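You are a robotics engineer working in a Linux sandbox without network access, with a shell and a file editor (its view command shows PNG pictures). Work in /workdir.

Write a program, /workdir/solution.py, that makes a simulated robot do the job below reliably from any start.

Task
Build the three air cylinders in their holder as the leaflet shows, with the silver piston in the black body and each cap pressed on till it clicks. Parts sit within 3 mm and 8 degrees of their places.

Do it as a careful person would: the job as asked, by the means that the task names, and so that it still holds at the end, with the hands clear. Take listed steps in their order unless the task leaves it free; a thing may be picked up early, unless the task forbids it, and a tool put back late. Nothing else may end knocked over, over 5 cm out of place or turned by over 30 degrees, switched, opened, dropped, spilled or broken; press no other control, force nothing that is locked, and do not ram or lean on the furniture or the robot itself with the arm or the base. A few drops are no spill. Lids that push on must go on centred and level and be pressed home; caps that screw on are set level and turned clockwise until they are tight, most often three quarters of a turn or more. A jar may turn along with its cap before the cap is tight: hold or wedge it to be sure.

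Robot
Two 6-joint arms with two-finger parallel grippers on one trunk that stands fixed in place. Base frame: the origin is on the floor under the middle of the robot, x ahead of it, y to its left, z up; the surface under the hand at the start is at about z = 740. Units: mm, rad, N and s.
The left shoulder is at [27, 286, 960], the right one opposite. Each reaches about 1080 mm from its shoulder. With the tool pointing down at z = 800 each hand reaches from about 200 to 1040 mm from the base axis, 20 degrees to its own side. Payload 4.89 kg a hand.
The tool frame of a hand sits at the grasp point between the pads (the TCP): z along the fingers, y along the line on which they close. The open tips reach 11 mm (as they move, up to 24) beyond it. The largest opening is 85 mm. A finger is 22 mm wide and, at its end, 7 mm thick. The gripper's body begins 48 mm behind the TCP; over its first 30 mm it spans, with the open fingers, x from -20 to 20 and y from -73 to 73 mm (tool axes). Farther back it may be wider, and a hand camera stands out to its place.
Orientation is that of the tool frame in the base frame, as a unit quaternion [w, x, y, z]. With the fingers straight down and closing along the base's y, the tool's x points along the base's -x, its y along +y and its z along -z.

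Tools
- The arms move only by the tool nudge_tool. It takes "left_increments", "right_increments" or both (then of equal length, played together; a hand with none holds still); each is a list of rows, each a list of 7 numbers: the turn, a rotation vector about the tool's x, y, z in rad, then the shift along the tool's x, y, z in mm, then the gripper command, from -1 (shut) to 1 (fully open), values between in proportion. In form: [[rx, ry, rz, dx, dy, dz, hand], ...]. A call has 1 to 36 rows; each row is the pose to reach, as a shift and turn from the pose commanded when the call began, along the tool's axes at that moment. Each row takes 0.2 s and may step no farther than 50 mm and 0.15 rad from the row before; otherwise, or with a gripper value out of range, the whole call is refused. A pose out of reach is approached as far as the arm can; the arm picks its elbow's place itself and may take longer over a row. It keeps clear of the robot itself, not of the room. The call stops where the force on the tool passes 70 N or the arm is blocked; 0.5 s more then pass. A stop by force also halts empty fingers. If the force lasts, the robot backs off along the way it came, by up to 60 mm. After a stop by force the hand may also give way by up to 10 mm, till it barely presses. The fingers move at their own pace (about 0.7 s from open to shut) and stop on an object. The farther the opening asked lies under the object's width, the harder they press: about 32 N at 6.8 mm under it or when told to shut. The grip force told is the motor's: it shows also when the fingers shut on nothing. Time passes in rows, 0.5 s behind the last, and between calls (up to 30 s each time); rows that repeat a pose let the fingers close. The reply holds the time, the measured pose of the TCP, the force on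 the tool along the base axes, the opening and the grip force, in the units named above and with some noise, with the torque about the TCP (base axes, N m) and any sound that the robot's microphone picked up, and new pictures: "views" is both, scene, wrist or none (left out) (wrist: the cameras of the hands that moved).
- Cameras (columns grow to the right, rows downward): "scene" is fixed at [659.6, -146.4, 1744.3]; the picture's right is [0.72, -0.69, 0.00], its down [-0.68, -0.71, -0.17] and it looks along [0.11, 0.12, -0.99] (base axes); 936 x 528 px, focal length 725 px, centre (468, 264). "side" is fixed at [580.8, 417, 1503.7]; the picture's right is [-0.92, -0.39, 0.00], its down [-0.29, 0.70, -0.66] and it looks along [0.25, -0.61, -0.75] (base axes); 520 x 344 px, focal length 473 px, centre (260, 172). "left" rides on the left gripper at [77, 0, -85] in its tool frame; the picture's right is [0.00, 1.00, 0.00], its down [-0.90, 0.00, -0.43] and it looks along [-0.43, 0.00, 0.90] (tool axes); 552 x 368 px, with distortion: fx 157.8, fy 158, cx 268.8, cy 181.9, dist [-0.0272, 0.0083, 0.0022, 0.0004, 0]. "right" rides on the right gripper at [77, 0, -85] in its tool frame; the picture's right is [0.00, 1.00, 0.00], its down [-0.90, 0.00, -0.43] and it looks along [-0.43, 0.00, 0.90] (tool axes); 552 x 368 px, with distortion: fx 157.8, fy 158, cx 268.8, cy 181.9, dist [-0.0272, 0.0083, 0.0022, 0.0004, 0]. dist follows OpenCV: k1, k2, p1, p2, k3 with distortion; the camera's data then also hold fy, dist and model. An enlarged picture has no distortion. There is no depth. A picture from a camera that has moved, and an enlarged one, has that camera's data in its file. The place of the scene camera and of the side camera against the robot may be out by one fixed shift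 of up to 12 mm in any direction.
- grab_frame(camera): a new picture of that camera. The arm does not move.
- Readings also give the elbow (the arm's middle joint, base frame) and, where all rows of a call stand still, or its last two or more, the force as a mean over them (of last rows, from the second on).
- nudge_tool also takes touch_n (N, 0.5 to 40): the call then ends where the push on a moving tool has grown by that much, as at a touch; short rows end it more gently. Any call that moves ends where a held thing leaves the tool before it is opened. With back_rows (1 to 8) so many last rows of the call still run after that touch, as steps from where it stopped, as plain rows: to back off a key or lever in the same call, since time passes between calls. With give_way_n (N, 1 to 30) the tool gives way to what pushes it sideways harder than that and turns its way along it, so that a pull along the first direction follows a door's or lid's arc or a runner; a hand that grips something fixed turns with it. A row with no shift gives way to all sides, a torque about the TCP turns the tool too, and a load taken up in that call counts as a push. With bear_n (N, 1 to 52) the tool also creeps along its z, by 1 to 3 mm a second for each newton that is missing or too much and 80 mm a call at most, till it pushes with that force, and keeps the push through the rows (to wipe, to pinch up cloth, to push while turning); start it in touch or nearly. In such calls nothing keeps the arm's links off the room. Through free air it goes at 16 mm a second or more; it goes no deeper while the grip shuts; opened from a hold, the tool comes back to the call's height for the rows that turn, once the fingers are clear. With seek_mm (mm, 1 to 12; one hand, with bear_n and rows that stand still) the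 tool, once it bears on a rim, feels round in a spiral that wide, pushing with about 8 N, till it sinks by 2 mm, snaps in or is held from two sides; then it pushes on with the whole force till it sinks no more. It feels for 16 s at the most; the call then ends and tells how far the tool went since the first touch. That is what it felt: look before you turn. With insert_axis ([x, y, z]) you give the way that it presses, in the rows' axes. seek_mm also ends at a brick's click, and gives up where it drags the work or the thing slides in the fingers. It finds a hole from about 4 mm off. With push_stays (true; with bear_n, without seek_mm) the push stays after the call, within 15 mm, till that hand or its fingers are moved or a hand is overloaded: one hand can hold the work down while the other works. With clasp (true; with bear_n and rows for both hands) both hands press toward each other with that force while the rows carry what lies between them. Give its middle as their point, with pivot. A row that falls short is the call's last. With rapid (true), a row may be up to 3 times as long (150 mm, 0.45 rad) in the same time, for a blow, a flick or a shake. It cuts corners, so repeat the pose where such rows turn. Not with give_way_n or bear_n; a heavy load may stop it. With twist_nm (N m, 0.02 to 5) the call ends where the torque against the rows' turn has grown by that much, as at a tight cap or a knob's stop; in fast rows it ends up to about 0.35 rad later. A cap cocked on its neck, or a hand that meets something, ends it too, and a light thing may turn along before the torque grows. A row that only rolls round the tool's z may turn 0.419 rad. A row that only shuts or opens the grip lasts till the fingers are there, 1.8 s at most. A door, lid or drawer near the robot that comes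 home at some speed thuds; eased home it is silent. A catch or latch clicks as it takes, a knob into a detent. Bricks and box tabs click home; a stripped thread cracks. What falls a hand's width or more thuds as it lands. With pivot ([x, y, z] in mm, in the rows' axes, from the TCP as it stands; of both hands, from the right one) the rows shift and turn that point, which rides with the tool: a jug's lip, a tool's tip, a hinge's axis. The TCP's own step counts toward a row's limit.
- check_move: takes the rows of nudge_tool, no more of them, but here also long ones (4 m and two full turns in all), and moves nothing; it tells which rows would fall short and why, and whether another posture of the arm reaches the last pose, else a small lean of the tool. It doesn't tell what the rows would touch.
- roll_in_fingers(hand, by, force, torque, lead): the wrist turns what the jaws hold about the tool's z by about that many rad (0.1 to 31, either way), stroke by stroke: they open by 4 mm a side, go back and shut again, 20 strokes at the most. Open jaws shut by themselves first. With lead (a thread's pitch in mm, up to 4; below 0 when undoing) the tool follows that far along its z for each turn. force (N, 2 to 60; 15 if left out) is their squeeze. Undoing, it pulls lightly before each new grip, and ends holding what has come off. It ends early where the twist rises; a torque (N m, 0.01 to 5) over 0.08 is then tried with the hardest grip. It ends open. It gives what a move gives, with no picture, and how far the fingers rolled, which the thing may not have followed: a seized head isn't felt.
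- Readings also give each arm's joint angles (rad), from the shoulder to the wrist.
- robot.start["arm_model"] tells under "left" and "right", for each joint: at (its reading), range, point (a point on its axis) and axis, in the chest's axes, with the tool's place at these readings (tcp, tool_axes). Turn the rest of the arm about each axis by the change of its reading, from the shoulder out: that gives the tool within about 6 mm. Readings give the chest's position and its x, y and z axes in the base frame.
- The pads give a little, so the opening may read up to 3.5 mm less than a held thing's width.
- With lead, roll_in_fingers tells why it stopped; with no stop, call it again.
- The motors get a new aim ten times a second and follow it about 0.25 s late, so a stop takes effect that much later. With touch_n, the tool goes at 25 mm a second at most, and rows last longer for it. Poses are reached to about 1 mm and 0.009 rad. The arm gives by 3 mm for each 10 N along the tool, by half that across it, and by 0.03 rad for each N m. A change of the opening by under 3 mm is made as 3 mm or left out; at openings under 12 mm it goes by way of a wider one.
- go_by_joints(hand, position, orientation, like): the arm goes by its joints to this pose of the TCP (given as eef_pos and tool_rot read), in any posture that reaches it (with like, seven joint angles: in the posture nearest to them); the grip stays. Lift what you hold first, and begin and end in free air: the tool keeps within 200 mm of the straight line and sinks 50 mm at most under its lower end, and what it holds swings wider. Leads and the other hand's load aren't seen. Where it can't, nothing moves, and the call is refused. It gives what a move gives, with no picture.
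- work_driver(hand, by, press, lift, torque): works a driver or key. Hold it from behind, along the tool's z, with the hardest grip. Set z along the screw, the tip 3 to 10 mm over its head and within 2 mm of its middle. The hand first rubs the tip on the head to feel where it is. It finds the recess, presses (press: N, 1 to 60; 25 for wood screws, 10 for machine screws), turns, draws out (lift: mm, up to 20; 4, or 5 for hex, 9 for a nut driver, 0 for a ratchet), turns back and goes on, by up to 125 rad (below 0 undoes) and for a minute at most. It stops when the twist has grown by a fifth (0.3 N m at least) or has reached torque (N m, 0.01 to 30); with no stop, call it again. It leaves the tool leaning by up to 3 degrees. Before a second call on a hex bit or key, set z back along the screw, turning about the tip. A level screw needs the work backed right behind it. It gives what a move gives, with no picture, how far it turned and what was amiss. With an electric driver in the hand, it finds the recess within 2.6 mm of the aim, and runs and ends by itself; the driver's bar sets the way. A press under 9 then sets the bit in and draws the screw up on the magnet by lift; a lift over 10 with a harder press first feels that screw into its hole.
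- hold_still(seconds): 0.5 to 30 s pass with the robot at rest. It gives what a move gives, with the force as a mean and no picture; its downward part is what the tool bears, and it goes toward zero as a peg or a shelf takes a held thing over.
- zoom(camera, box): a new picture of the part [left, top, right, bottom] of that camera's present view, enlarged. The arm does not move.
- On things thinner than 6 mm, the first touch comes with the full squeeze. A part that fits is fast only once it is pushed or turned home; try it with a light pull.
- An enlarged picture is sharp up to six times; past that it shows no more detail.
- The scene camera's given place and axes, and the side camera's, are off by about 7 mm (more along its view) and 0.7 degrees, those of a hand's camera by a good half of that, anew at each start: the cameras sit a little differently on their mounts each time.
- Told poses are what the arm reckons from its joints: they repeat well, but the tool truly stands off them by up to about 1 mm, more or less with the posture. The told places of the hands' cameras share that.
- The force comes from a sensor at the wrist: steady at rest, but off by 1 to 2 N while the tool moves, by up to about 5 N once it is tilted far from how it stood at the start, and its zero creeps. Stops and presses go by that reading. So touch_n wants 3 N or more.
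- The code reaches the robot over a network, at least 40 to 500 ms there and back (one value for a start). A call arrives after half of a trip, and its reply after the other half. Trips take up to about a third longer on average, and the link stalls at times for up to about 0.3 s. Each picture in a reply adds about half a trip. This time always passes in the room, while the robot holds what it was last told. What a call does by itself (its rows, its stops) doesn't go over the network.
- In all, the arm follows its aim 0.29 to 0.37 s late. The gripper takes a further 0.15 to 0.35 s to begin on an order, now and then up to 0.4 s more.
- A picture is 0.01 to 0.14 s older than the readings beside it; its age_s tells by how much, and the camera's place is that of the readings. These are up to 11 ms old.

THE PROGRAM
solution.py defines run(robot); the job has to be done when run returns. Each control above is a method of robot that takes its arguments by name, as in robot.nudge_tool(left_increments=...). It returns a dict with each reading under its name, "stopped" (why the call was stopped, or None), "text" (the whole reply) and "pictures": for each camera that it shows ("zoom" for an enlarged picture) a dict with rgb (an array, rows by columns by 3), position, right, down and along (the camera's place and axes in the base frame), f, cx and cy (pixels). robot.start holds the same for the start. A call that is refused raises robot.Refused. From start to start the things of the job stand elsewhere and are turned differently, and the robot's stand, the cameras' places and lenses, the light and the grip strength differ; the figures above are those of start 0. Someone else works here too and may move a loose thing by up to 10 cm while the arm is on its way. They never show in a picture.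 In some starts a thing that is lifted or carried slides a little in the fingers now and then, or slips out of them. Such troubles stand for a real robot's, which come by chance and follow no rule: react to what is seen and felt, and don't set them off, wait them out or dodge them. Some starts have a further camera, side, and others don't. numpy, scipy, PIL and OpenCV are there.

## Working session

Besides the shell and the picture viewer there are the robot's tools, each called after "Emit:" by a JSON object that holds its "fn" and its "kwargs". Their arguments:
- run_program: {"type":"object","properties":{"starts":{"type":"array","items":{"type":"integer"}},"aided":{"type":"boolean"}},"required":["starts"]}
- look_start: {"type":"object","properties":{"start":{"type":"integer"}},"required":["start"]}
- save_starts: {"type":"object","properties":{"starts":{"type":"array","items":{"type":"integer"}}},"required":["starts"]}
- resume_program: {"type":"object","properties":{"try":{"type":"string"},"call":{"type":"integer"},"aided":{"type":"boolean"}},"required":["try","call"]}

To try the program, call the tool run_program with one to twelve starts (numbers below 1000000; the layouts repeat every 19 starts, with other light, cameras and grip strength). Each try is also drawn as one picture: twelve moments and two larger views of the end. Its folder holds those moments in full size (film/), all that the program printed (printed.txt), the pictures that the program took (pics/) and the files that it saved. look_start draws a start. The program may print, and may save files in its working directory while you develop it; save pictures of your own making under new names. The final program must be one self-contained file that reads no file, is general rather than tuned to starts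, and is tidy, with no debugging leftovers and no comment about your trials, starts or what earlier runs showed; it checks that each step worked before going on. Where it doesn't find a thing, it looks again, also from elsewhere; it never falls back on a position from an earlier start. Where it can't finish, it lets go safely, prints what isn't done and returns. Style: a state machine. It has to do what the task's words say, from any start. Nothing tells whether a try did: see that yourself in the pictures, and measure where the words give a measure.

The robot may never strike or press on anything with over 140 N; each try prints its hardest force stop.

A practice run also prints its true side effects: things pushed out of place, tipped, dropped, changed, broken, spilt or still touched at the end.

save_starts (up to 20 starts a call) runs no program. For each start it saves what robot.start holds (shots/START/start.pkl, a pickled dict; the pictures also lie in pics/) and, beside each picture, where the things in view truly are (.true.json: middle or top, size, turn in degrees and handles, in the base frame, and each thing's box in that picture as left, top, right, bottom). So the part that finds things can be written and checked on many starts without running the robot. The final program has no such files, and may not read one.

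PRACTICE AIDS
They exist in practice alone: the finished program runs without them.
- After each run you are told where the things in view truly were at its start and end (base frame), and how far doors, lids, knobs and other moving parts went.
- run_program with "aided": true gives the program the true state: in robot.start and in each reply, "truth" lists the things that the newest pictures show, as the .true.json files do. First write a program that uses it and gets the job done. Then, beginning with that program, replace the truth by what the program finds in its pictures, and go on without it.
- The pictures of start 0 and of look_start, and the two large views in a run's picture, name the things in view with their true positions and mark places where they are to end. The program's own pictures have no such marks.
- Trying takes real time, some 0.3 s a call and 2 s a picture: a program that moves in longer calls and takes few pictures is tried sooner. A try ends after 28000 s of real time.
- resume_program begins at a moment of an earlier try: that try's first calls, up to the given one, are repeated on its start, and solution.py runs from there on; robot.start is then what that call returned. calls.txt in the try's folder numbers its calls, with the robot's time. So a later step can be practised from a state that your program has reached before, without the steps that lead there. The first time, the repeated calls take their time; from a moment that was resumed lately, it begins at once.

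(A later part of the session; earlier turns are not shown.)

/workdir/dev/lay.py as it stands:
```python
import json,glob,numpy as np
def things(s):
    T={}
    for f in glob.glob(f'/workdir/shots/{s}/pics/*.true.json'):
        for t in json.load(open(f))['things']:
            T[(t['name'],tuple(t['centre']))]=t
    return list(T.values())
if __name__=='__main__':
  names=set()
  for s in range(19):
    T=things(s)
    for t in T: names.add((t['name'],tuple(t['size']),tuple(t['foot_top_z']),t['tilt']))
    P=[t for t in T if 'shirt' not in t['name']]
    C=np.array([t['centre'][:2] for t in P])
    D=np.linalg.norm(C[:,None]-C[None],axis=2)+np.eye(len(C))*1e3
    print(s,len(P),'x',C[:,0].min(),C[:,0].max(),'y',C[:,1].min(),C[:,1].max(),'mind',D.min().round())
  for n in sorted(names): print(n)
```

```bash
cd /workdir; cat src/b_arm.py; cat src/c_job.py
```

```text
def refine_camera(views, holder):
    """One correction for all these hand views of the rings, and the holder as that hand sees it."""
    def ring_feet(values):
        return np.array([ring.foot for ring in Holder(*values[6:]).rings()])

    def solve(values, matches, tolerance):
        def misfit(values):
            feet, errors = ring_feet(values), [values[:3] / 40, values[3:6] / 0.08]
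            for view in views:
                view.correct(values[:6])
            for view, seat, points, normals, pixels, weights in matches:
                errors.append(((view.project(feet[seat] + points) - pixels) * normals).sum(1) * weights)
            return np.concatenate(errors)

        values = least_squares(misfit, values, loss="soft_l1", f_scale=tolerance, x_scale="jac").x
        misfit(values)
        return values

    matches, middles = [], np.tile(UP * (Holder.RIM_Z - Holder.FLOOR_Z), (2, 1))
    for view in views:
        rough, _ = find_holder(view, holder.centre[:2], (30, 30), 1, holder.yaw + spread(0.04, 0.02))
        for seat, ring in enumerate(rough.rings()):
            ring = search_level(ring, [view], 6, 1)
            if ring.score > 0.25:
                matches.append((view, seat, middles, np.eye(2), view.project(ring.foot + middles), 1.0))
    values = solve(np.r_[np.zeros(6), holder.x, holder.y, holder.yaw], matches, 1.0)
    for span in (1.5, 0.9, 0.6, 0.5):
        matches = []
        for view, (seat, ring) in itertools.product(views, enumerate(Holder(*values[6:]).rings())):
            points, normals = ring.outline(view, 1.5)
            if len(points) >= 12:
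                edges, strength = nearest_edges(view, points, normals, span)
                matches.append((view, seat, points - ring.foot, normals, edges, strength / (strength + 0.2)))
        values = solve(values, matches, span / 2)
    return values[:6], Holder(*values[6:])


def fit_held(expected, view, side, others=()):
    """The part in the fingers, which may have slid along the pads or turned about the line between them."""
    forward = np.cross(side, UP)

    def fitted(part, level, upward, tilt):
        freedoms = [[*forward * level, 0, 0, 0], [*UP * upward, 0, 0, 0], [*side * 0.3, 0, 0, 0],
                    [0, 0, 0, *side * tilt]]
        return refine(part, [view], np.array(freedoms), others)

    steps = grid(spread(6, 1), spread(12, 1)).reshape(-1, 2)
    guesses = [search(expected.moved(0, turn(side * tilt)), [view], steps @ [forward, UP], 0.5, others,
                      handicap=0.2 * abs(tilt) + abs(steps) @ [0.025, 0.008]) for tilt in spread(0.56, 0.07)]
    steady = fitted(expected, 0.3, 0.4, 0.003)
    slid = fitted(max(guesses, key=lambda guess: guess.score), 1.0, 2.0, 0.06)
    return slid if slid.score > steady.score + 0.1 else steady


# ---------------------------------------------------------------------------------------- arms

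class Setback(Exception):
    """Something did not go as planned; the job has to take stock again."""


@dataclass(frozen=True, eq=False)
class Pose:
    position: np.ndarray
    yaw: float = 0.0
    lean: float = 0.0

    @property
    def axes(self):
        return tool_axes(self.yaw, self.lean)

    def shifted(self, shift):
        return replace(self, position=self.position + shift)

    def raised_to(self, z):
        return self.shifted(UP * max(0.0, z - self.position[2]))

    def steps_to(self, other, step):
        """Poses on the way to the other one, each within one row of the last."""
        count = max(1, math.ceil(np.linalg.norm(other.position - self.position) / step),
                    math.ceil(math.hypot(other.yaw - self.yaw, other.lean - self.lean) / 0.135))
        return [Pose(self.position + share * (other.position - self.position),
                     self.yaw + share * (other.yaw - self.yaw), self.lean + share * (other.lean - self.lean))
                for share in np.arange(1, count + 1) / count]


def in_tool_frame(part, hand):
    return replace(part, foot=(part.foot - hand.position) @ hand.axes, axis=part.axis @ hand.axes)


def in_base_frame(part, hand):
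    return replace(part, foot=hand.axes @ part.foot + hand.position, axis=hand.axes @ part.axis)


def righting_lean(held, tilt=0.0):
    """The lean of the hand at which the held part tips forward by tilt."""
    return wrapped(math.atan2(-held.axis[0], -held.axis[2]) - tilt)


def setting_pose(held, point, yaw, tilt=0.0):
    """The pose that rests the held part on the point, tipped forward by tilt."""
    pose = Pose(np.zeros(3), yaw, righting_lean(held, tilt))
    part = in_base_frame(held, pose)
    return pose.shifted(point - (part.foot if tilt == 0 else at_height(part.centre, part.lowest)))


@functools.cache
def hand_shape(gap):
    camera, wrist = [(55, -25, -125), (102, 25, -75)], [(-42, -42, -290), (42, 42, -100)]
    return np.vstack([grid(*(np.linspace(low, high, math.ceil(abs(high - low) / 12) + 1)
                             for low, high in box.T)).reshape(-1, 3)
                      for box in np.concatenate([finger_boxes(gap), [camera, wrist]])])


def hand_points(pose, gap):
    """Points in the fingers, the housing, the camera and the wrist."""
    return hand_shape(gap) @ pose.axes.T + pose.position


class Arm:
    FULL_STRETCH = 806.0
    HAND_LENGTH, WRIST_LENGTH, SIDE_STEP = 242.0, 100.0, 134.0
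    FULL_GAP = 85.0
    MAX_TWIST = 2.5
    ROWS_PER_CALL = 21

    def __init__(self, robot, side):
        self.robot, self.side, self.sign = robot, side, 1 if side == "left" else -1
        start = robot.start
        self.shoulder = np.add(start["chest position"], start["arm_model"][side]["point"][0])
        self.home = Pose(self.shoulder + [340, -90 * self.sign, 20])
        self.read(start)
        self.aim, self.aim_axes = Pose(self.position), self.axes
        self.opening, self.heard_click = self.FULL_GAP, False
        self.lens = start["pictures"][side]
        mounted = View(self.lens)
        self.camera_offset = (mounted.position - self.position) @ self.axes
        self.camera_axes = self.axes.T @ mounted.axes
        self.correction, self.table = np.zeros(6), None

    def read(self, reply):
        w, *xyz = reply[f"{self.side}_tool_rot"]
        self.position = np.array(reply[f"{self.side}_eef_pos"], float)
        self.axes = Rotation.from_quat([*xyz, w]).as_matrix()
        self.gap = reply[f"{self.side}_finger_gap"]

    def listen(self, reply):
        heard = " ".join(line for line in reply["text"].splitlines() if line.startswith("heard"))
        self.heard_click |= "snap" in heard or "click" in heard

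    def bearing(self, point):
        return math.atan2(point[1] - self.shoulder[1], point[0] - self.shoulder[0])

    def reaches(self, pose):
        fingers = pose.axes[:, 2]
        wrist = pose.position - self.HAND_LENGTH * fingers - self.shoulder
        offset = -self.SIDE_STEP * self.sign
        heading = math.atan2(wrist[1], wrist[0]) - math.asin(offset / math.hypot(*wrist[:2]))
        normal = np.array([-math.sin(heading), math.cos(heading), 0])
        stretch = wrist - offset * normal - self.WRIST_LENGTH * unit(np.cross(fingers, normal))
        return np.linalg.norm(stretch) <= self.FULL_STRETCH

    def play(self, poses, **options):
        """Runs the poses as rows. True if a touch, where one was asked for, ended them."""
        for first in range(0, len(poses), self.ROWS_PER_CALL):
            chunk = poses[first:first + self.ROWS_PER_CALL]
            rows = [[*Rotation.from_matrix(self.aim_axes.T @ pose.axes).as_rotvec().tolist(),
                     *((pose.position - self.aim.position) @ self.aim_axes).tolist(),
                     2 * self.opening / self.FULL_GAP - 1] for pose in chunk]
            reply = self.robot.nudge_tool(**{f"{self.side}_increments": rows}, **options)
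            self.read(reply)
            self.follow_aim(chunk, bool(reply["stopped"]))
            self.listen(reply)
            if reply["stopped"]:
                if not options:
                    raise Setback(reply["stopped"])
                return True
        return False

    def follow_aim(self, poses, stopped):
        """Rows count from the commanded pose, which is not told but lies close to the measured one."""
        aim = poses[-1]
        if stopped:
            aim = min([self.aim, *poses], key=lambda pose: np.linalg.norm(pose.position - self.position)
                      + 100 * np.linalg.norm(pose.axes - self.axes))
        self.aim = replace(aim, position=self.position + np.clip(aim.position - self.position, -0.6, 0.6))
        twist = Rotation.from_matrix(self.axes.T @ aim.axes).as_rotvec()
        self.aim_axes = self.axes @ turn(np.clip(twist, -0.007, 0.007))

    def move(self, *goals, step=45, **options):
        """Goes through the goals and comes to rest."""
        poses = [pose for last, goal in zip((self.aim, *goals), goals) for pose in last.steps_to(goal, step)]
        return self.play(poses + [goals[-1]], **options)

    def set_fingers(self, opening):
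        self.opening = opening
        self.play([self.aim])

    def press_down(self, force, **options):
        self.play([self.aim] * 8, bear_n=force, insert_axis=(-UP @ self.aim_axes).tolist(), **options)

    def look(self, point, half_height):
        """An enlarged picture of what lies within half_height mm of the point."""
        local = ((point - self.position) @ self.axes - self.camera_offset) @ self.camera_axes
        middle = local[:2] / local[2] * self.lens["f"] + [self.lens["cx"], self.lens["cy"]]
        size = np.array(self.lens["rgb"].shape[1::-1])
        half = size / 2 * np.clip(self.lens["f"] * half_height / local[2] / (size[1] / 2), 1 / 6, 0.8)
        middle = np.clip(middle, half, size - half)
        reply = self.robot.zoom(camera=self.side, box=[int(v) for v in (*(middle - half), *(middle + half))])
        self.listen(reply)
        return View(reply["pictures"]["zoom"], self.correction, (self.position, self.axes, self.gap))


# ------------------------------------------------------------------------------------- the job

STEPS = [(seat, kind) for layer in (BODIES, (BLACK_PISTON, SILVER_PISTON, BLACK_PISTON), [SPRING] * 3, [CAP] * 3)
         for seat, kind in enumerate(layer)]
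SEAT_NAMES = ("left", "middle", "right")
LOOKOUTS = [np.array([x, y, TABLE_Z]) for x in (670, 790, 910, 1030) for y in range(300, -620, -220)]
TRAVEL_Z = 808.0        # for the hand and what it carries; the rods end at 794
FINGER_PLAY = 12.0
SQUEEZE = 8.0
LEAN_RANGE = (-1.15, 0.9)
MAX_SETBACKS = 8


class State(Enum):
    FIND_HOLDER = auto()
    CALIBRATE = auto()
    SURVEY = auto()
    SEARCH = auto()
    CHOOSE = auto()
    LOCATE = auto()
    PICK = auto()
    SET_DOWN = auto()
    ALIGN = auto()
    INSERT = auto()
    PRESS = auto()
    VERIFY = auto()
    RECOVER = auto()
    SKIP = auto()
    FINISH = auto()
    DONE = auto()


@dataclass(eq=False)
class Grasp:
    arm: Arm
    part: Part
    yaw: float
    lean: float
    cost: float = 0.0
    depth: float = None     # set for a fallen part: how far the fingers reach below its axis

    @property
    def pose(self):
        part, kind, axes = self.part, self.part.kind, tool_axes(self.yaw, self.lean)
        tip = tip_reach(kind.grip_width)
        if self.depth is None:
            height = kind.grip_height + 6 * math.cos(self.lean) + 11 * math.sin(self.lean)
            return Pose(part.foot + UP * height - axes[:, 2] * (tip - 6), self.yaw, self.lean)
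        hold = part.foot + part.axis * kind.turning_grip
        corner = at_height(hold, max(hold[2] - self.depth, part.lowest + 1.5, TABLE_Z + 1.5))
        return Pose(corner - axes @ [11 * np.clip(self.lean / 0.3, -1, 1), 0, tip], self.yaw, self.lean)


def cheapest(options, extra_cost):
    """The option whose cost is least once the extra cost, which is slow to work out, is added."""
    best, least = None, math.inf
    for cost, option in sorted(options, key=lambda pair: pair[0]):
        if cost >= least:
            break
        cost += extra_cost(option)
        if cost < least:
            best, least = option, cost
    return best, least


class Job:
    def __init__(self, robot):
        self.robot = robot
        self.arms = [Arm(robot, "left"), Arm(robot, "right")]
        self.steps, self.undone = list(STEPS), []
        self.stacks = [[], [], []]      # seated parts, placed from the floor of their ring
        self.loose, self.bare_spots = [], np.zeros((0, 3))
        self.holder = self.leaflet = self.scene_holder = self.scene_shift = None
        self.grasp = self.views = self.held = self.goal = None
        self.setbacks = self.misses = 0
        self.doubt_map()

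    def run(self):
        state = State.FIND_HOLDER
        while state is not State.DONE:
            try:
                state = getattr(self, state.name.lower())()
            except (Setback, self.robot.Refused) as setback:
                print(f"Setback in {state.name.lower()}: {setback}")
                self.setbacks += 1
                if state is State.FINISH:
                    state = State.DONE
                elif self.setbacks > MAX_SETBACKS + 3:
                    state = State.FINISH
                else:
                    state = State.RECOVER
        for seat, kind in self.undone + self.steps:
            print(f"Not done: {kind.name} of the {SEAT_NAMES[seat]} cylinder.")
        if not self.undone + self.steps:
            print("All three cylinders are built, and each cap clicked.")

    @property
    def seat(self):
        return self.steps[0][0]

    @property
    def kind(self):
        return self.steps[0][1]

    def next_step(self):
        self.steps.pop(0)
        self.setbacks, self.goal = 0, None
        self.doubt_map()
        return State.CHOOSE

    # Getting about

    def stack(self, seat, ring):
        return [part.moved(ring.foot) for part in self.stacks[seat]]

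    def seated(self):
        return [part for seat, ring in enumerate(self.holder.rings()) for part in self.stack(seat, ring)]

    def crowding(self, arm, pose, gap, part):
        """What it costs to have the hand there, working on this part; infinite where it cannot be."""
        if not (arm.reaches(pose) and arm.reaches(pose.shifted(UP * (TRAVEL_Z - TABLE_Z)))):
            return math.inf
        points = hand_points(pose, gap)
        if abs(points[:, 1] - self.holder.y).max() > max(400, abs(pose.position[1] - self.holder.y) + 130):
            return math.inf
        low = points[points[:, 2] < max(TRAVEL_Z, points[:, 2].min() + 10)]
        things = [self.holder, *self.seated(), *(thing for thing in self.loose if thing is not part)]
        room = min(self.leaflet.distance(points).min() - 6, low[:, 2].min() - TABLE_Z + 4,
                   *(thing.distance(low).min() for thing in things))
        return 1.5 * max(0.0, 5 - room) + 10 * max(0.0, 1 - room)

    def lifted(self, pose):
        """The pose, raised till the hand and its load pass over everything on the table."""
< truncated lines 349-509 >
...       yield Grasp(arm, part, arm.bearing(part.foot) + twist, lean, 60 * lean + 2 * abs(twist))

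    def turning_grasps(self, part):
        """Grasps across a fallen part. Those from which it can be stood up at once come cheaper."""
        heading = math.atan2(part.axis[1], part.axis[0])
        yaws = heading + (spread(3, 0.3) if math.sin(part.tilt) < 0.12 else np.array([0, math.pi]))
        for arm, yaw, lean, depth in itertools.product(self.arms, yaws, np.arange(-1, 0.65, 0.1), (8, 5, 2)):
            twist = wrapped(yaw - arm.bearing(part.foot))
            if abs(twist) > Arm.MAX_TWIST:
                continue
            grasp = Grasp(arm, part, arm.bearing(part.foot) + twist, lean, 2 * abs(twist) + 8 - depth, depth)
            held = in_tool_frame(part, grasp.pose)
            ends = [(penalty, setting_pose(held, np.zeros(3), 0.0, tilt)) for penalty, tilt in part.kind.rests]
            costs = [penalty + 8 * (lean ** 2 + end.lean ** 2) for penalty, end in ends
                     if LEAN_RANGE[0] < end.lean < LEAN_RANGE[1]
                     and hand_points(end, part.kind.grip_width)[:, 2].min() > -0.5]
            if costs:
                yield replace(grasp, cost=grasp.cost + min(costs))

    def plan_grasp(self, part):
        """The arm, lean and turn that leave the most room for the fingers."""
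        grasps = self.upright_grasps(part) if part.stands else self.turning_grasps(part)
        grasp, cost = cheapest([(grasp.cost + 2 * (grasp.arm is not self.arm), grasp) for grasp in grasps],
                               lambda grasp: self.crowding(grasp.arm, grasp.pose,
                                                           part.kind.grip_width + FINGER_PLAY, part))
        return grasp and replace(grasp, cost=cost)

    def choose(self):
        """Makes sure that all parts of the needed kind are accounted for, then takes the handiest."""
        if not self.steps:
            return State.FINISH
        parts = self.candidates()
        if len(parts) < sum(kind is self.kind for _, kind in self.steps):
            if not self.surveyed:
                return State.SURVEY
            if self.lookouts:
                return State.SEARCH
        grasps = [grasp for grasp in map(self.plan_grasp, parts) if grasp is not None]
        if not grasps:
            self.setbacks += 2
            raise Setback(f"no {self.kind.name} is within sight and reach")
        self.grasp = min(grasps, key=lambda grasp: (grasp.part.stands,
                                                    grasp.cost + 60 * max(0.0, 0.7 - grasp.part.score)))
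        return State.LOCATE

    def locate(self):
        """Looks at the chosen part and its neighbours from either side."""
        arm, expected = self.grasp.arm, self.grasp.part
        self.use(arm)
        arm.opening = self.kind.grip_width + FINGER_PLAY
        yaw, lean = arm.bearing(expected.foot), np.interp(expected.foot[0], [880, 1050], [0, 0.5])
        poses = [Pose(expected.centre + turn(UP * yaw) @ [10, aside, 85], yaw, lean) for aside in (50, -50)]
        poses.sort(key=lambda pose: np.linalg.norm(pose.position - arm.position))
        self.views = [self.look_from(pose, expected.centre, 60) for pose in poses]
        self.update_map(self.views)
        near = [part for part in self.candidates() if expected.distance(part.centre) < 15]
        part = self.part_at(max(near, key=lambda part: part.score, default=expected).centre, self.views)
        rivals = [other for other in self.loose if other.overlaps(part) and other.kind is not part.kind]
        if part.score < max([0.5] + [other.score - 0.1 for other in rivals]):
            self.refuted.append(expected)
            return State.CHOOSE
        self.loose = [other for other in self.loose if not other.overlaps(part)] + [part]
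        self.grasp = self.plan_grasp(part)
        if self.grasp is None:
            raise Setback(f"the {self.kind.name} is out of reach")
        return State.PICK if self.grasp.arm is arm else State.LOCATE

    def pick(self):
        """Takes a last look from just above the part, then closes the fingers on it."""
        arm, kind, planned = self.arm, self.kind, self.grasp.part
        fingertips = hand_points(self.grasp.pose, arm.opening)[:, 2].min()
        self.travel(self.grasp.pose.shifted(UP * (planned.highest + 10 - fingertips)))
        view = arm.look(planned.centre, 30)
        others = [*self.holder.rings(), *self.seated()]
        part = refine(search_level(planned, [view], 2, 0.5, others), [*self.views, view], shift_freedoms(3, 0.5),
                      others)
        if scored(part, [view], others).score < 0.55 * planned.score:
            raise Setback(f"the {kind.name} is no longer where it was")
        pose = replace(self.grasp, part=part).pose
        if arm.move(pose.raised_to(arm.aim.position[2]), pose, step=5, touch_n=4):
            if arm.position[2] > pose.position[2] + 2:
                raise Setback(f"the fingers met something on their way to the {kind.name}")
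        arm.set_fingers(kind.grip_width - SQUEEZE)
        held = in_tool_frame(part, arm)
        self.held = Part(kind, held.centre * [1, 0, 1] - unit(held.axis * [1, 0, 1]) * kind.height / 2,
                         held.axis * [1, 0, 1])
        self.loose.remove(planned)
        self.misses, arm.heard_click = 0, False
        self.check_grip()
        return State.ALIGN if planned.stands else State.SET_DOWN

    def is_holding(self):
        return self.held is not None and -3.8 < self.arm.gap - self.held.kind.grip_width < 2.5

    def check_grip(self):
        if not self.is_holding():
            raise Setback(f"the {self.kind.name} is not in the fingers")

    def let_go(self):
        self.arm.set_fingers(self.held.kind.grip_width + FINGER_PLAY)
        self.held = None
        self.arm.move(self.lifted(self.arm.aim).shifted(UP * 12), step=15)

    # Standing a part on the table

    def free_spots(self):
        """Clear places on the table in front of the holder, each with a cost."""
        spots = self.holder.centre + grid(np.arange(-170, -70, 30), spread(270, 30), [0]).reshape(-1, 3)
        spots[:, 2] = TABLE_Z
        room = np.min([thing.distance(spots + 5 * UP) for thing in self.loose] + [self.holder.outside(spots)], 0)
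        bare = [np.any(np.linalg.norm(self.bare_spots - spot, axis=1) < 15) for spot in spots]
        costs = np.maximum(0, 70 - room) + 20 * np.logical_not(bare) + 0.01 * abs(spots[:, 1] - self.arm.position[1])
        return sorted(zip(costs, spots), key=lambda pair: pair[0])[:20]

    def plan_setting(self):
        """Where to stand the held part; failing that, where to lay it so that it can be stood up next."""
        arm, held, gap = self.arm, self.held, self.held.kind.grip_width + FINGER_PLAY

        def crowding(pose):
            part = in_base_frame(held, pose)
            cost = self.crowding(arm, pose, gap, None)
            if part.tilt > 0.1 and cost < math.inf:
                twist = wrapped(math.atan2(part.axis[1], part.axis[0]) - arm.bearing(part.foot))
                raising = Grasp(arm, part, arm.bearing(part.foot) + twist, -0.9, depth=8).pose
                cost += self.crowding(arm, raising, gap, None) if abs(twist) < 2 else math.inf
            return cost

        options = [(cost + penalty + 2 * abs(twist), setting_pose(held, spot, arm.bearing(spot) + twist, tilt))
                   for penalty, tilt in held.kind.rests if LEAN_RANGE[0] < righting_lean(held, tilt) < LEAN_RANGE[1]
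                   for cost, spot in self.free_spots() for twist in spread(2.4, 0.4)]
        return cheapest(options, crowding)[0]

    def put_down(self):
        pose = self.plan_setting()
        if pose is None:
            self.held = replace(self.held, axis=-UP)
            raise Setback(f"there is no way to put the {self.held.kind.name} down")
        self.travel(pose.shifted(UP * 12))
        self.arm.move(pose.shifted(UP * -6), step=1.5, touch_n=4)
        self.check_grip()
        self.loose.append(replace(in_base_frame(self.held, pose), score=0.7))
        self.let_go()

    def set_down(self):
        """Stands up a part that had fallen over. It counts as a setback, so that it cannot go on for ever."""
        self.put_down()
        self.setbacks += 1
        return State.SKIP if self.setbacks > MAX_SETBACKS else State.CHOOSE

    # Placing

    def measure_seat(self, view, others):
        """The ring and the parts in it, which stand anywhere within their play."""
        ring = self.arm.table.holder.ring(self.seat)
        parts = self.stack(self.seat, ring)
        found = refine(search_level(ring, [view], 2, 0.5, [*others, *parts]), [view], shift_freedoms(2, 0.5),
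                       [*others, *parts])
        parts = self.stack(self.seat, found)
        for index, part in enumerate(parts[:2]):
            part = self.measure_seated(part, view, [*others, found, *parts[:index], *parts[index + 1:]])
            if part.score > 0.6:
                parts[index] = part.moved(UP * (parts[index].foot[2] - part.foot[2]))
        return found, parts

    @staticmethod
    def measure_seated(part, view, others):
        starts = part, search_level(part, [view], 2.5, 0.5, others)
        fits = [refine(start, [view], shift_freedoms(0.6, 0.1), others) for start in starts]
        return fits[fits[1].score > fits[0].score + 0.08]

    def align(self):
        """Carries the part over its seat and measures both in one picture."""
        arm, ring = self.arm, self.arm.table.holder.ring(self.seat)
        pose = setting_pose(self.held, at_height(ring.foot, TRAVEL_Z), arm.bearing(ring.foot))
        if not arm.reaches(pose):
            raise Setback(f"the {self.kind.name} has turned too far in the fingers")
        self.goal = at_height(ring.foot, 0.0)
        self.travel(pose)
        self.check_grip()
        view = arm.look(at_height(ring.foot, TRAVEL_Z - 12), 38)
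        part = fit_held(in_base_frame(self.held, arm), view, arm.axes[:, 1])
        ring, parts = self.measure_seat(view, [part])
        if min(part.score, ring.score) < 0.35:
            raise Setback(f"the {self.kind.name} or its seat cannot be made out")
        self.held = in_tool_frame(part, arm)
        mate = [ring, *parts[:2]][-1]
        self.goal = at_height(mate.foot, ring.foot[2] - Holder.FLOOR_Z)
        return State.INSERT

    def is_in(self):
        self.check_grip()
        return in_base_frame(self.held, self.arm).foot[2] - self.goal[2] < self.kind.release_z + 3

    def insert(self):
        """Lowers the part till it bears. After a miss it is measured again, and then felt in."""
        arm, kind = self.arm, self.kind

        def pose_at(z):
            return setting_pose(self.held, self.goal + UP * z, arm.aim.yaw)

        for _ in range(3):
            arm.move(pose_at(kind.entry_z + 8), step=15, touch_n=5)
            if abs(in_base_frame(self.held, arm).foot - self.goal)[:2].max() < 0.6:
                break
        self.check_grip()
        if not arm.move(pose_at(kind.entry_z - 4), step=1.2, touch_n=6):
            arm.move(pose_at(kind.release_z - 2), step=2, touch_n=6)
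        if not self.is_in() and self.misses:
            arm.press_down(8, seek_mm=3)
        if not self.is_in():
            self.misses += 1
            if self.misses >= 3:
                raise Setback(f"the {kind.name} does not go in")
            return State.ALIGN
        if kind is CAP:
            return State.PRESS
        self.let_go()
        return State.VERIFY

    def press(self):
        """Presses the cap home in the grip, or else with the fingertips on either side of the rod."""
        arm = self.arm
        if self.held is not None:
            if not arm.heard_click:
                arm.press_down(28)
            self.let_go()
        for force in (35, 48):
            if not arm.heard_click:
                top = Pose(self.goal + UP * (CAP.home_z + CAP.height + tip_reach(16)), arm.bearing(self.goal))
                arm.opening = 16
                self.travel(top.shifted(UP * 12))
                arm.move(top.shifted(UP * -2), step=2, touch_n=5)
                arm.press_down(force)
                arm.opening = CAP.grip_width + FINGER_PLAY
                arm.move(self.lifted(arm.aim).shifted(UP * 12), step=15)
        return State.VERIFY

    def sits_home(self, least_score):
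        """Looks for the part in its seat, from where the hand is and then from either side."""
        arm, kind = self.arm, self.kind
        for twist in (None, 0.7, -0.7):
            if twist is not None:
                self.travel(self.drawn_back(Pose(self.goal + UP * 842, arm.bearing(self.goal) + twist)))
            view = arm.look(self.goal + UP * 775, 35)
            new = Part(kind, self.goal + UP * kind.home_z)
            ring, parts = self.measure_seat(view, [new])
            new = self.measure_seated(new.moved(UP * (ring.foot[2] - Holder.FLOOR_Z - self.goal[2])), view,
                                      [ring, *parts])
            if new.score > least_score and np.linalg.norm((new.foot - ring.foot)[:2]) < 3:
                self.seen_stack = [part.moved(-ring.foot) for part in (*parts, new)]
                return True
        return False

    def verify(self):
        """Checks that the part is home, and notes where the parts stand within their play."""
        if not self.sits_home(0.6):
            raise Setback(f"the {self.kind.name} is not seen in its place")
        self.stacks[self.seat] = self.seen_stack
        return State.SKIP if self.kind is CAP and not self.arm.heard_click else self.next_step()

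    # When things go wrong

    def empty_hand(self):
        """Puts a held part on the table and draws the hand up."""
        if self.is_holding():
            self.put_down()
        elif self.held is not None:
            self.let_go()
        self.arm.move(self.lifted(self.arm.aim), step=20)

    def recover(self):
        """Frees the hand, sees whether the part came to its seat after all, and has the table mapped anew."""
        lost_at = self.arm.position
        self.empty_hand()
        if self.scene_shift is None:
            return State.FIND_HOLDER
        if self.setbacks > MAX_SETBACKS:
            return State.SKIP
        self.doubt_map(lost_at)
        if self.goal is not None and np.linalg.norm((lost_at - self.goal)[:2]) < 30 and self.sits_home(0.7):
            return State.PRESS if self.kind is CAP else State.VERIFY
        return State.SURVEY

    def skip(self):
        """Gives up the rest of this cylinder and goes on with the others."""
        abandoned = [step for step in self.steps if step[0] == self.seat]
        self.undone += abandoned
        self.steps = [step for step in self.steps if step not in abandoned[1:]]
        return self.next_step()

    def finish(self):
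        self.empty_hand()
        self.park()
        return State.DONE


def run(robot):
    Job(robot).run()
```

```bash
cd /workdir; cat dev/wrap.py dev/build.sh dev/tr.sh dev/pics.py; wc -l dev/mock.py
```

```text
# ---- development logging
import pickle as _pk, time as _tm
np.set_printoptions(suppress=True, precision=2, linewidth=200)
class _Spy:
    def __init__(s, robot):
        s._r = robot; s.start = robot.start; s.Refused = robot.Refused; s.log = [('start', {}, s._slim(robot.start))]; s.t = 0
    def _slim(s, r):
        r = dict(r)
        r['pictures'] = {c: {k: (cv2.imencode('.png', v)[1] if k == 'rgb' else v) for k, v in p.items()} for c, p in (r.get('pictures') or {}).items()}
        return r
    def __getattr__(s, name):
        def call(**kw):
            r = getattr(s._r, name)(**kw); s.log.append((name, kw, s._slim(r))); s.t = r.get('time', s.t)
            if name == 'nudge_tool':
                ex = [l[:150] for l in r['text'].split('\n') if not l.startswith(('left', 'right', 'chest', 'time')) and 'changed by as much' not in l]
                if ex: print('      #%d' % (len(s.log) - 1), ex)
            return r
        return call
def _short(p): return '%s%s:%.2f' % (p.kind.name[0] + p.kind.name.split()[-1][:2], '' if p.stands else '/%.0f' % np.degrees(p.tilt), p.score)
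def _trace(name):
    f = getattr(Job, name)
    def g(s):
        n = len(s.robot.log); step = '%s%d' % (s.kind.name, s.seat) if s.steps else ''
        held = s.held; out = None; s.robot.job = s
        try:
            out = f(s)
        finally:
            info = ''
            if name == 'calibrate': info = [(a.correction[:3].round(1).tolist(), a.table and a.table.holder.centre[:2].round(1).tolist()) for a in s.arms]
            if name in ('survey', 'search'): info = ' '.join(_short(p) for p in s.loose if p.score > .4)
            if name == 'locate' and s.grasp: info = '%s lean %.2f yaw %.2f cost %.0f %s %s -> %s | %s' % (s.arm.side, s.grasp.lean, s.grasp.yaw, s.grasp.cost, s.grasp.part.centre.round(), _short(s.grasp.part), out and out.name, ' '.join('%.0f:%.2f' % (np.degrees(p.tilt), p.score) for p in getattr(s.arm.table, 'fits', [])))
            if name == 'pick': info = 'gap %.1f' % s.arm.gap
            if name == 'set_down': info = '%s %s yaw %.2f lean %.2f' % (s.loose[-1].centre.round(), _short(s.loose[-1]), s.arm.aim.yaw, s.arm.aim.lean)
            if name == 'align' and s.held is not None: info = 'slid %s tilt %.1f score %.2f goal %s' % (s.held.centre - held.centre, np.degrees(np.cross(held.axis, s.held.axis)[1]), s.held.score, s.goal - at_height(s.arm.table.holder.ring(s.seat).foot, 0))
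            if name in ('insert', 'press'): info = getattr(s, '_last', '')
            if name == 'verify' and step: info = [(p.foot[:2].round(1).tolist(), round(p.score, 2)) for p in s.stacks[int(step[-1])]]
            if name not in ('choose',): print('%5.0f #%d %s %s' % (s.robot.t, n, step, name), info)
        return out
    setattr(Job, name, g)
_is_in = Job.is_in
def _spy_in(s):
    s._last = 'off %s' % (in_base_frame(s.held, s.arm).foot - s.goal); return _is_in(s)
Job.is_in = _spy_in
for _s in State:
    if _s is not State.DONE: _trace(_s.name.lower())
def run(robot):
    spy = _Spy(robot); t0 = _tm.time()
    try:
        Job(spy).run()
    finally:
        print('wall', round(_tm.time() - t0), 'cpu', round(_tm.process_time()))
        if 'is_mock' not in dir(robot): _pk.dump(spy.log, open('log.pkl', 'wb'))
#!/bin/sh
# build.sh [extra files...] -> solution.py
cd /workdir; cat src/a_vision.py src/b_arm.py src/c_job.py "$@" > solution.py
#!/bin/sh
# tr.sh RUN -> compact trace
grep -v "joints allow a turn about the tool's z of: \[[-0-9., ]*\]\"\]$" /workdir/runs/$1/printed.txt | sed -E 's/"(left|right) joints allow[^"]*", //; s/; the commanded pose is now the measured one//' | cut -c1-${2:-170}
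import json, glob, os, numpy as np, cv2
def pic(path):
    d = json.load(open(path.replace('.png', '.json')))
    d['rgb'] = cv2.imread(path)[..., ::-1].copy()
    return d
def allpics(run):
    return sorted(glob.glob('/workdir/runs/%s/pics/*.png' % run))
def sheet(imgs, name, cols=3, w=552):
    imgs = [cv2.resize(i, (w, int(w * i.shape[0] / i.shape[1])), interpolation=cv2.INTER_AREA) for i in imgs]
    h = max(i.shape[0] for i in imgs)
    rows = -(-len(imgs) // cols)
    out = np.zeros((rows * h, cols * w, 3), np.uint8)
    for k, i in enumerate(imgs):
        out[k // cols * h:k // cols * h + i.shape[0], k % cols * w:k % cols * w + w] = i
    cv2.imwrite('/workdir/out/%s.png' % name, out[..., ::-1])
def by_call(run):
    """call number (as in the trace) -> picture path, for runs without a log"""
    calls = [l.split() for l in open('/workdir/runs/%s/calls.txt' % run)]
    nums = [int(c[0]) for c in calls if c[3] in ('zoom', 'grab_frame')]
    ps = [p for p in allpics(run) if not os.path.basename(p).startswith('000_')]
    assert len(ps) == len(nums), (len(ps), len(nums))
    return dict(zip(nums, ps))
import re
def trace(run):
    out = []
    for l in open('/workdir/runs/%s/printed.txt' % run):
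        m = re.match(r'\s*(\d+) #(\d+) (.*?)(\d?) (find_holder|calibrate|survey|search|locate|pick|align|insert|press|verify|recover|skip|finish)(.*)', l)
        if m: out.append(dict(n=int(m[2]), kind=m[3], seat=int(m[4] or 0), state=m[5], info=m[6].strip()))
    return out
class Offline:
    """hand views of a run that has no log"""
    def __init__(s, S, run):
        s.S, s.run, s.B, s.T = S, run, by_call(run), trace(run)
        s.lens = pic('/workdir/runs/%s/pics/000_left.png' % run)
        v = S.View(pic(s.B[3])); s.holder, _ = S.find_holder(v, S.WORK_AREA.mean(0), np.ptp(S.WORK_AREA, axis=0) / 2, 2, S.spread(0.5, 0.035))
        s.leaflet = S.find_leaflet(v, s.holder); s.cal = {}; s.scene_holder = s.holder
        ks = [k for k in sorted(s.B) if k > 3][:10]
        for side, kk in (('left', ks[:5]), ('right', ks[5:])):
            views = [s.view(k, None, 85) for k in kk]
            c, h = S.refine_camera(views, s.holder)
            s.cal[side] = (c, h, np.median([S.table_hue(v, h) for v in views], 0))
        s.holder = h
        s.leaflet = S.replace(s.leaflet, x=s.leaflet.x + h.x - s.scene_holder.x, y=s.leaflet.y + h.y - s.scene_holder.y)
    def view(s, k, side, gap):
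        S = s.S; p = pic(s.B[k]); v = S.View(p)
        cam = np.array([[0, 1, 0], [-0.9025, 0, -0.4306], [-0.4306, 0, 0.9025]]).T
        axes = v.told_axes @ cam.T; pos = v.told_position - axes @ [77, 0, -85]
        return S.View(p, s.cal[side][0] if side else np.zeros(6), (pos, axes, gap))
    def first(s, n): return min(k for k in s.B if k >= n)
def draw(v, parts, cols=((255, 0, 0), (0, 255, 0), (255, 255, 0), (255, 0, 255), (0, 255, 255)), k=2, label='', others=True):
    im = cv2.resize(v.rgb, None, fx=k, fy=k, interpolation=cv2.INTER_CUBIC)
    for i, p in enumerate(parts):
        for q in v.project(p.outline(v, 1.0, [o for o in parts if o is not p] if others else [])[0]):
            cv2.circle(im, tuple(int(round((x + .5) * k - .5)) for x in q), 1, cols[i % len(cols)], -1)
    cv2.putText(im, label, (3, 22), 0, .8, (255, 255, 0), 2)
    return im
137 dev/mock.py
```

```bash
cd /workdir; sed -n 128,305p src/c_job.py
```

```text
            return math.inf
        low = points[points[:, 2] < max(TRAVEL_Z, points[:, 2].min() + 10)]
        things = [self.holder, *self.seated(), *(thing for thing in self.loose if thing is not part)]
        room = min(self.leaflet.distance(points).min() - 6, low[:, 2].min() - TABLE_Z + 4,
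                   *(thing.distance(low).min() for thing in things))
        return 1.5 * max(0.0, 5 - room) + 10 * max(0.0, 1 - room)

    def lifted(self, pose):
        """The pose, raised till the hand and its load pass over everything on the table."""
        lowest = hand_points(pose, self.arm.opening)[:, 2].min()
        if self.held is not None:
            lowest = min(lowest, in_base_frame(self.held, pose).lowest)
        return pose.shifted(UP * max(0.0, TRAVEL_Z - lowest))

    def drawn_back(self, pose):
        """The pose, drawn toward the robot till it is within reach and clear of the leaflet."""
        points = hand_points(pose, self.arm.opening)
        for shift in np.arange(0, -400, -4)[:, None] * unit((pose.position - self.arm.shoulder) * [1, 1, 0]):
            if self.arm.reaches(pose.shifted(shift)):
                if self.leaflet is None or self.leaflet.distance(points + shift).min() > 12:
                    return pose.shifted(shift)
        raise Setback("there is no free way for the hand")

    def travel(self, goal):
        """Up, across in front of the leaflet, and down to the goal."""
        step = 45 if self.held is None else 30
        start, end = self.lifted(self.arm.aim), self.lifted(goal)
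        crossing = [self.drawn_back(self.lifted(pose)) for pose in start.steps_to(end, 0.9 * step)[:-1]]
        self.arm.move(start, *crossing, end, goal, step=step)

    def park(self):
        if np.linalg.norm(self.arm.position - self.arm.home.position) > 5:
            self.travel(self.arm.home)

    def use(self, arm):
        if arm is not self.arm:
            self.park()
            self.arm = arm

    def look_from(self, pose, point, half_height):
        self.travel(self.drawn_back(self.lifted(pose)))
        return self.arm.look(point, half_height)

    def view_from_above(self, point, half_height):
        """Aims the nearer hand's camera at a place on the table from high up."""
        self.use(min(self.arms, key=lambda arm: abs(arm.shoulder[1] - point[1])))
        position = np.array([min(point[0] + 30, 900), np.clip(point[1], -420, 420), TABLE_Z + 180])
        self.arm.opening = Arm.FULL_GAP
        return self.look_from(Pose(position, 0.0, np.interp(point[0], [800, 1050], [0, 0.5])), point, half_height)

    # Taking stock

    def overviews(self):
        yield View(self.robot.grab_frame(camera="scene")["pictures"]["scene"])
        for y in (-120, 120):
            self.use(self.arms[y < 0])
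            yield self.look_from(Pose(np.array([700, y, TABLE_Z + 240]), 0.0, 0.3), np.array([850, y, TABLE_Z]), 300)

    def find_holder(self):
        for arm in self.arms:
            self.use(arm)
            self.park()
        for view in self.overviews():
            holder, contrast = find_holder(view, WORK_AREA.mean(0), np.ptp(WORK_AREA, axis=0) / 2 - 70, 2,
                                           spread(0.5, 0.035))
            if contrast > 0.5:
                self.holder = self.scene_holder = holder
                self.leaflet = find_leaflet(view, holder)
                return State.CALIBRATE
        print("The holder was not found.")
        return State.FINISH

    def move_holder(self, holder):
        """Takes a better reading of the holder; the leaflet, first seen with it, moves along."""
        self.leaflet = replace(self.leaflet, x=self.leaflet.x + holder.x - self.holder.x,
                               y=self.leaflet.y + holder.y - self.holder.y)
        self.holder = holder

    def calibrate(self):
        def look(twist, height, aside, half_height):
            centre = at_height(self.holder.centre, Holder.RIM_Z)
            yaw = arm.bearing(centre) + twist
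            return self.look_from(Pose(centre + turn(UP * yaw) @ [45, aside, height], yaw), centre, half_height)

        for arm in self.arms:
            self.use(arm)
            arm.opening = Arm.FULL_GAP
            views = [look(-0.1, 150, 0, 105)]
            yaws = self.holder.yaw + spread(0.06, 0.02)
            self.move_holder(find_holder(views[0], self.holder.centre[:2], (45, 45), 1, yaws)[0])
            views += [look(twist, 78, aside, 85) for twist, aside in ((-1.1, 0), (-0.3, 55), (0.2, -55), (1.1, 0))]
            arm.correction, holder = refine_camera(views, self.holder)
            if np.median([scored(ring, [view]).score for ring in holder.rings() for view in views]) < 0.5:
                raise Setback("the hand camera's pictures of the rings do not agree")
            self.move_holder(holder)
            arm.table = Table(np.median([table_hue(view, holder) for view in views], 0), holder, self.leaflet)
        self.scene_shift = self.holder.centre - self.scene_holder.centre
        return State.SURVEY

    def scene_view(self, picture):
        view = View(picture)
        view.correct(np.r_[self.scene_shift @ view.told_axes, 0, 0, 0])
        return view

    def doubt_map(self, lost_at=None):
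        """Allows a new survey and a new search, which begins where a part was lost."""
        middle = at_height(WORK_AREA.mean(0) if lost_at is None else lost_at, TABLE_Z)
        self.lookouts = sorted([middle, *LOOKOUTS], key=lambda point: np.linalg.norm(point - middle))
        self.surveyed, self.refuted = False, []

    def survey(self):
        """Maps the upright parts and the bare table from overlapping enlargements of the scene picture."""
        self.park()
        overview = self.scene_view(self.robot.grab_frame(camera="scene")["pictures"]["scene"])
        table = Table(table_hue(overview, self.holder), self.holder, self.leaflet)
        spots = grid(np.arange(*WORK_AREA[:, 0], 15), np.arange(*WORK_AREA[:, 1], 15), [TABLE_Z])[:, :, 0]
        bare = overview.shows(spots, [self.leaflet]) & has_hue(overview.colours(spots), table.hue)
        self.bare_spots = spots[ndimage.binary_erosion(bare, np.ones((5, 5)))]
        pixels, size = overview.project(spots[bare]), np.array(overview.rgb.shape[1::-1])
        tile, overlap = size // 3, 55 * overview.pixels_per_mm(self.holder.centre)
        counts = np.ceil((size - overlap) / (tile - overlap)).astype(int)
        found = []
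        for corner in grid(*(np.linspace(0, end, n) for end, n in zip(size - tile, counts))).reshape(-1, 2):
            inside = (pixels > corner + overlap / 2) & (pixels < corner + tile - overlap / 2)
            if inside.all(1).sum() >= 12:
                reply = self.robot.zoom(camera="scene", box=[int(v) for v in (*corner, *(corner + tile))])
                found += table.standing_parts(self.scene_view(reply["pictures"]["zoom"]))
        self.loose, self.surveyed = best_readings(found), True
        return State.CHOOSE

    def update_map(self, views):
        """Replaces the upright parts in the middle of these hand views by what the views show."""
        found = [part for view in views for part in self.arm.table.standing_parts(view)]
        fallen = [part for part in self.loose if not part.stands]
        unseen = [part for part in self.loose if part.stands
                  and not any(view.shows(part.centre + circle(12) * 30).mean() > 0.8 for view in views)
                  and not any(new.overlaps(part) for new in found)]
        self.loose = best_readings(fallen + unseen + found)

    def part_at(self, spot, views):
        """The best reading of a loose part of the needed kind near the spot."""
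        seated = self.seated()
        part = self.arm.table.part_at(self.kind, spot, views, [*self.holder.rings(), *seated], 1.15)
        if any(old.kind is part.kind and np.linalg.norm(old.centre - part.centre) < 10 for old in seated):
            part.score = 0.0
        return part

    def search(self):
        """Looks at the next patch of the table with a hand camera, also for parts that have fallen over."""
        view = self.view_from_above(self.lookouts.pop(0), 95)
        self.update_map([view])
        spots = [spot for spot in busy_spots(view, max(12.0, self.kind.radius))
                 if not any(part.score > 0.75 and part.distance(spot) < 2 for part in self.loose)]
        found = [self.part_at(spot, [view]) for spot in spots]
        self.loose = best_readings(self.loose + [part for part in found if part.score > 0.45])
        return State.CHOOSE

    # Picking

    def candidates(self):
        return [part for part in self.loose if part.kind is self.kind and part.score > 0.45
                and not any(old.overlaps(part) for old in self.refuted)]

    def upright_grasps(self, part):
        """Grasps with which the same arm can also bring the part over its seat."""
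        over_seat = Part(part.kind, at_height(self.holder.ring(self.seat).foot, TRAVEL_Z))
        for arm, lean in itertools.product(self.arms, np.arange(0, 0.62, 0.05)):
            if arm.reaches(Grasp(arm, over_seat, arm.bearing(over_seat.foot), lean).pose):
                for twist in spread(1.56, 0.13):
                    yield Grasp(arm, part, arm.bearing(part.foot) + twist, lean, 60 * lean + 2 * abs(twist))

    def turning_grasps(self, part):
        """Grasps across a fallen part. Those from which it can be stood up at once come cheaper."""
        heading = math.atan2(part.axis[1], part.axis[0])
        yaws = heading + (spread(3, 0.3) if math.sin(part.tilt) < 0.12 else np.array([0, math.pi]))
        for arm, yaw, lean, depth in itertools.product(self.arms, yaws, np.arange(-1, 0.65, 0.1), (8, 5, 2)):
            twist = wrapped(yaw - arm.bearing(part.foot))
            if abs(twist) > Arm.MAX_TWIST:
```

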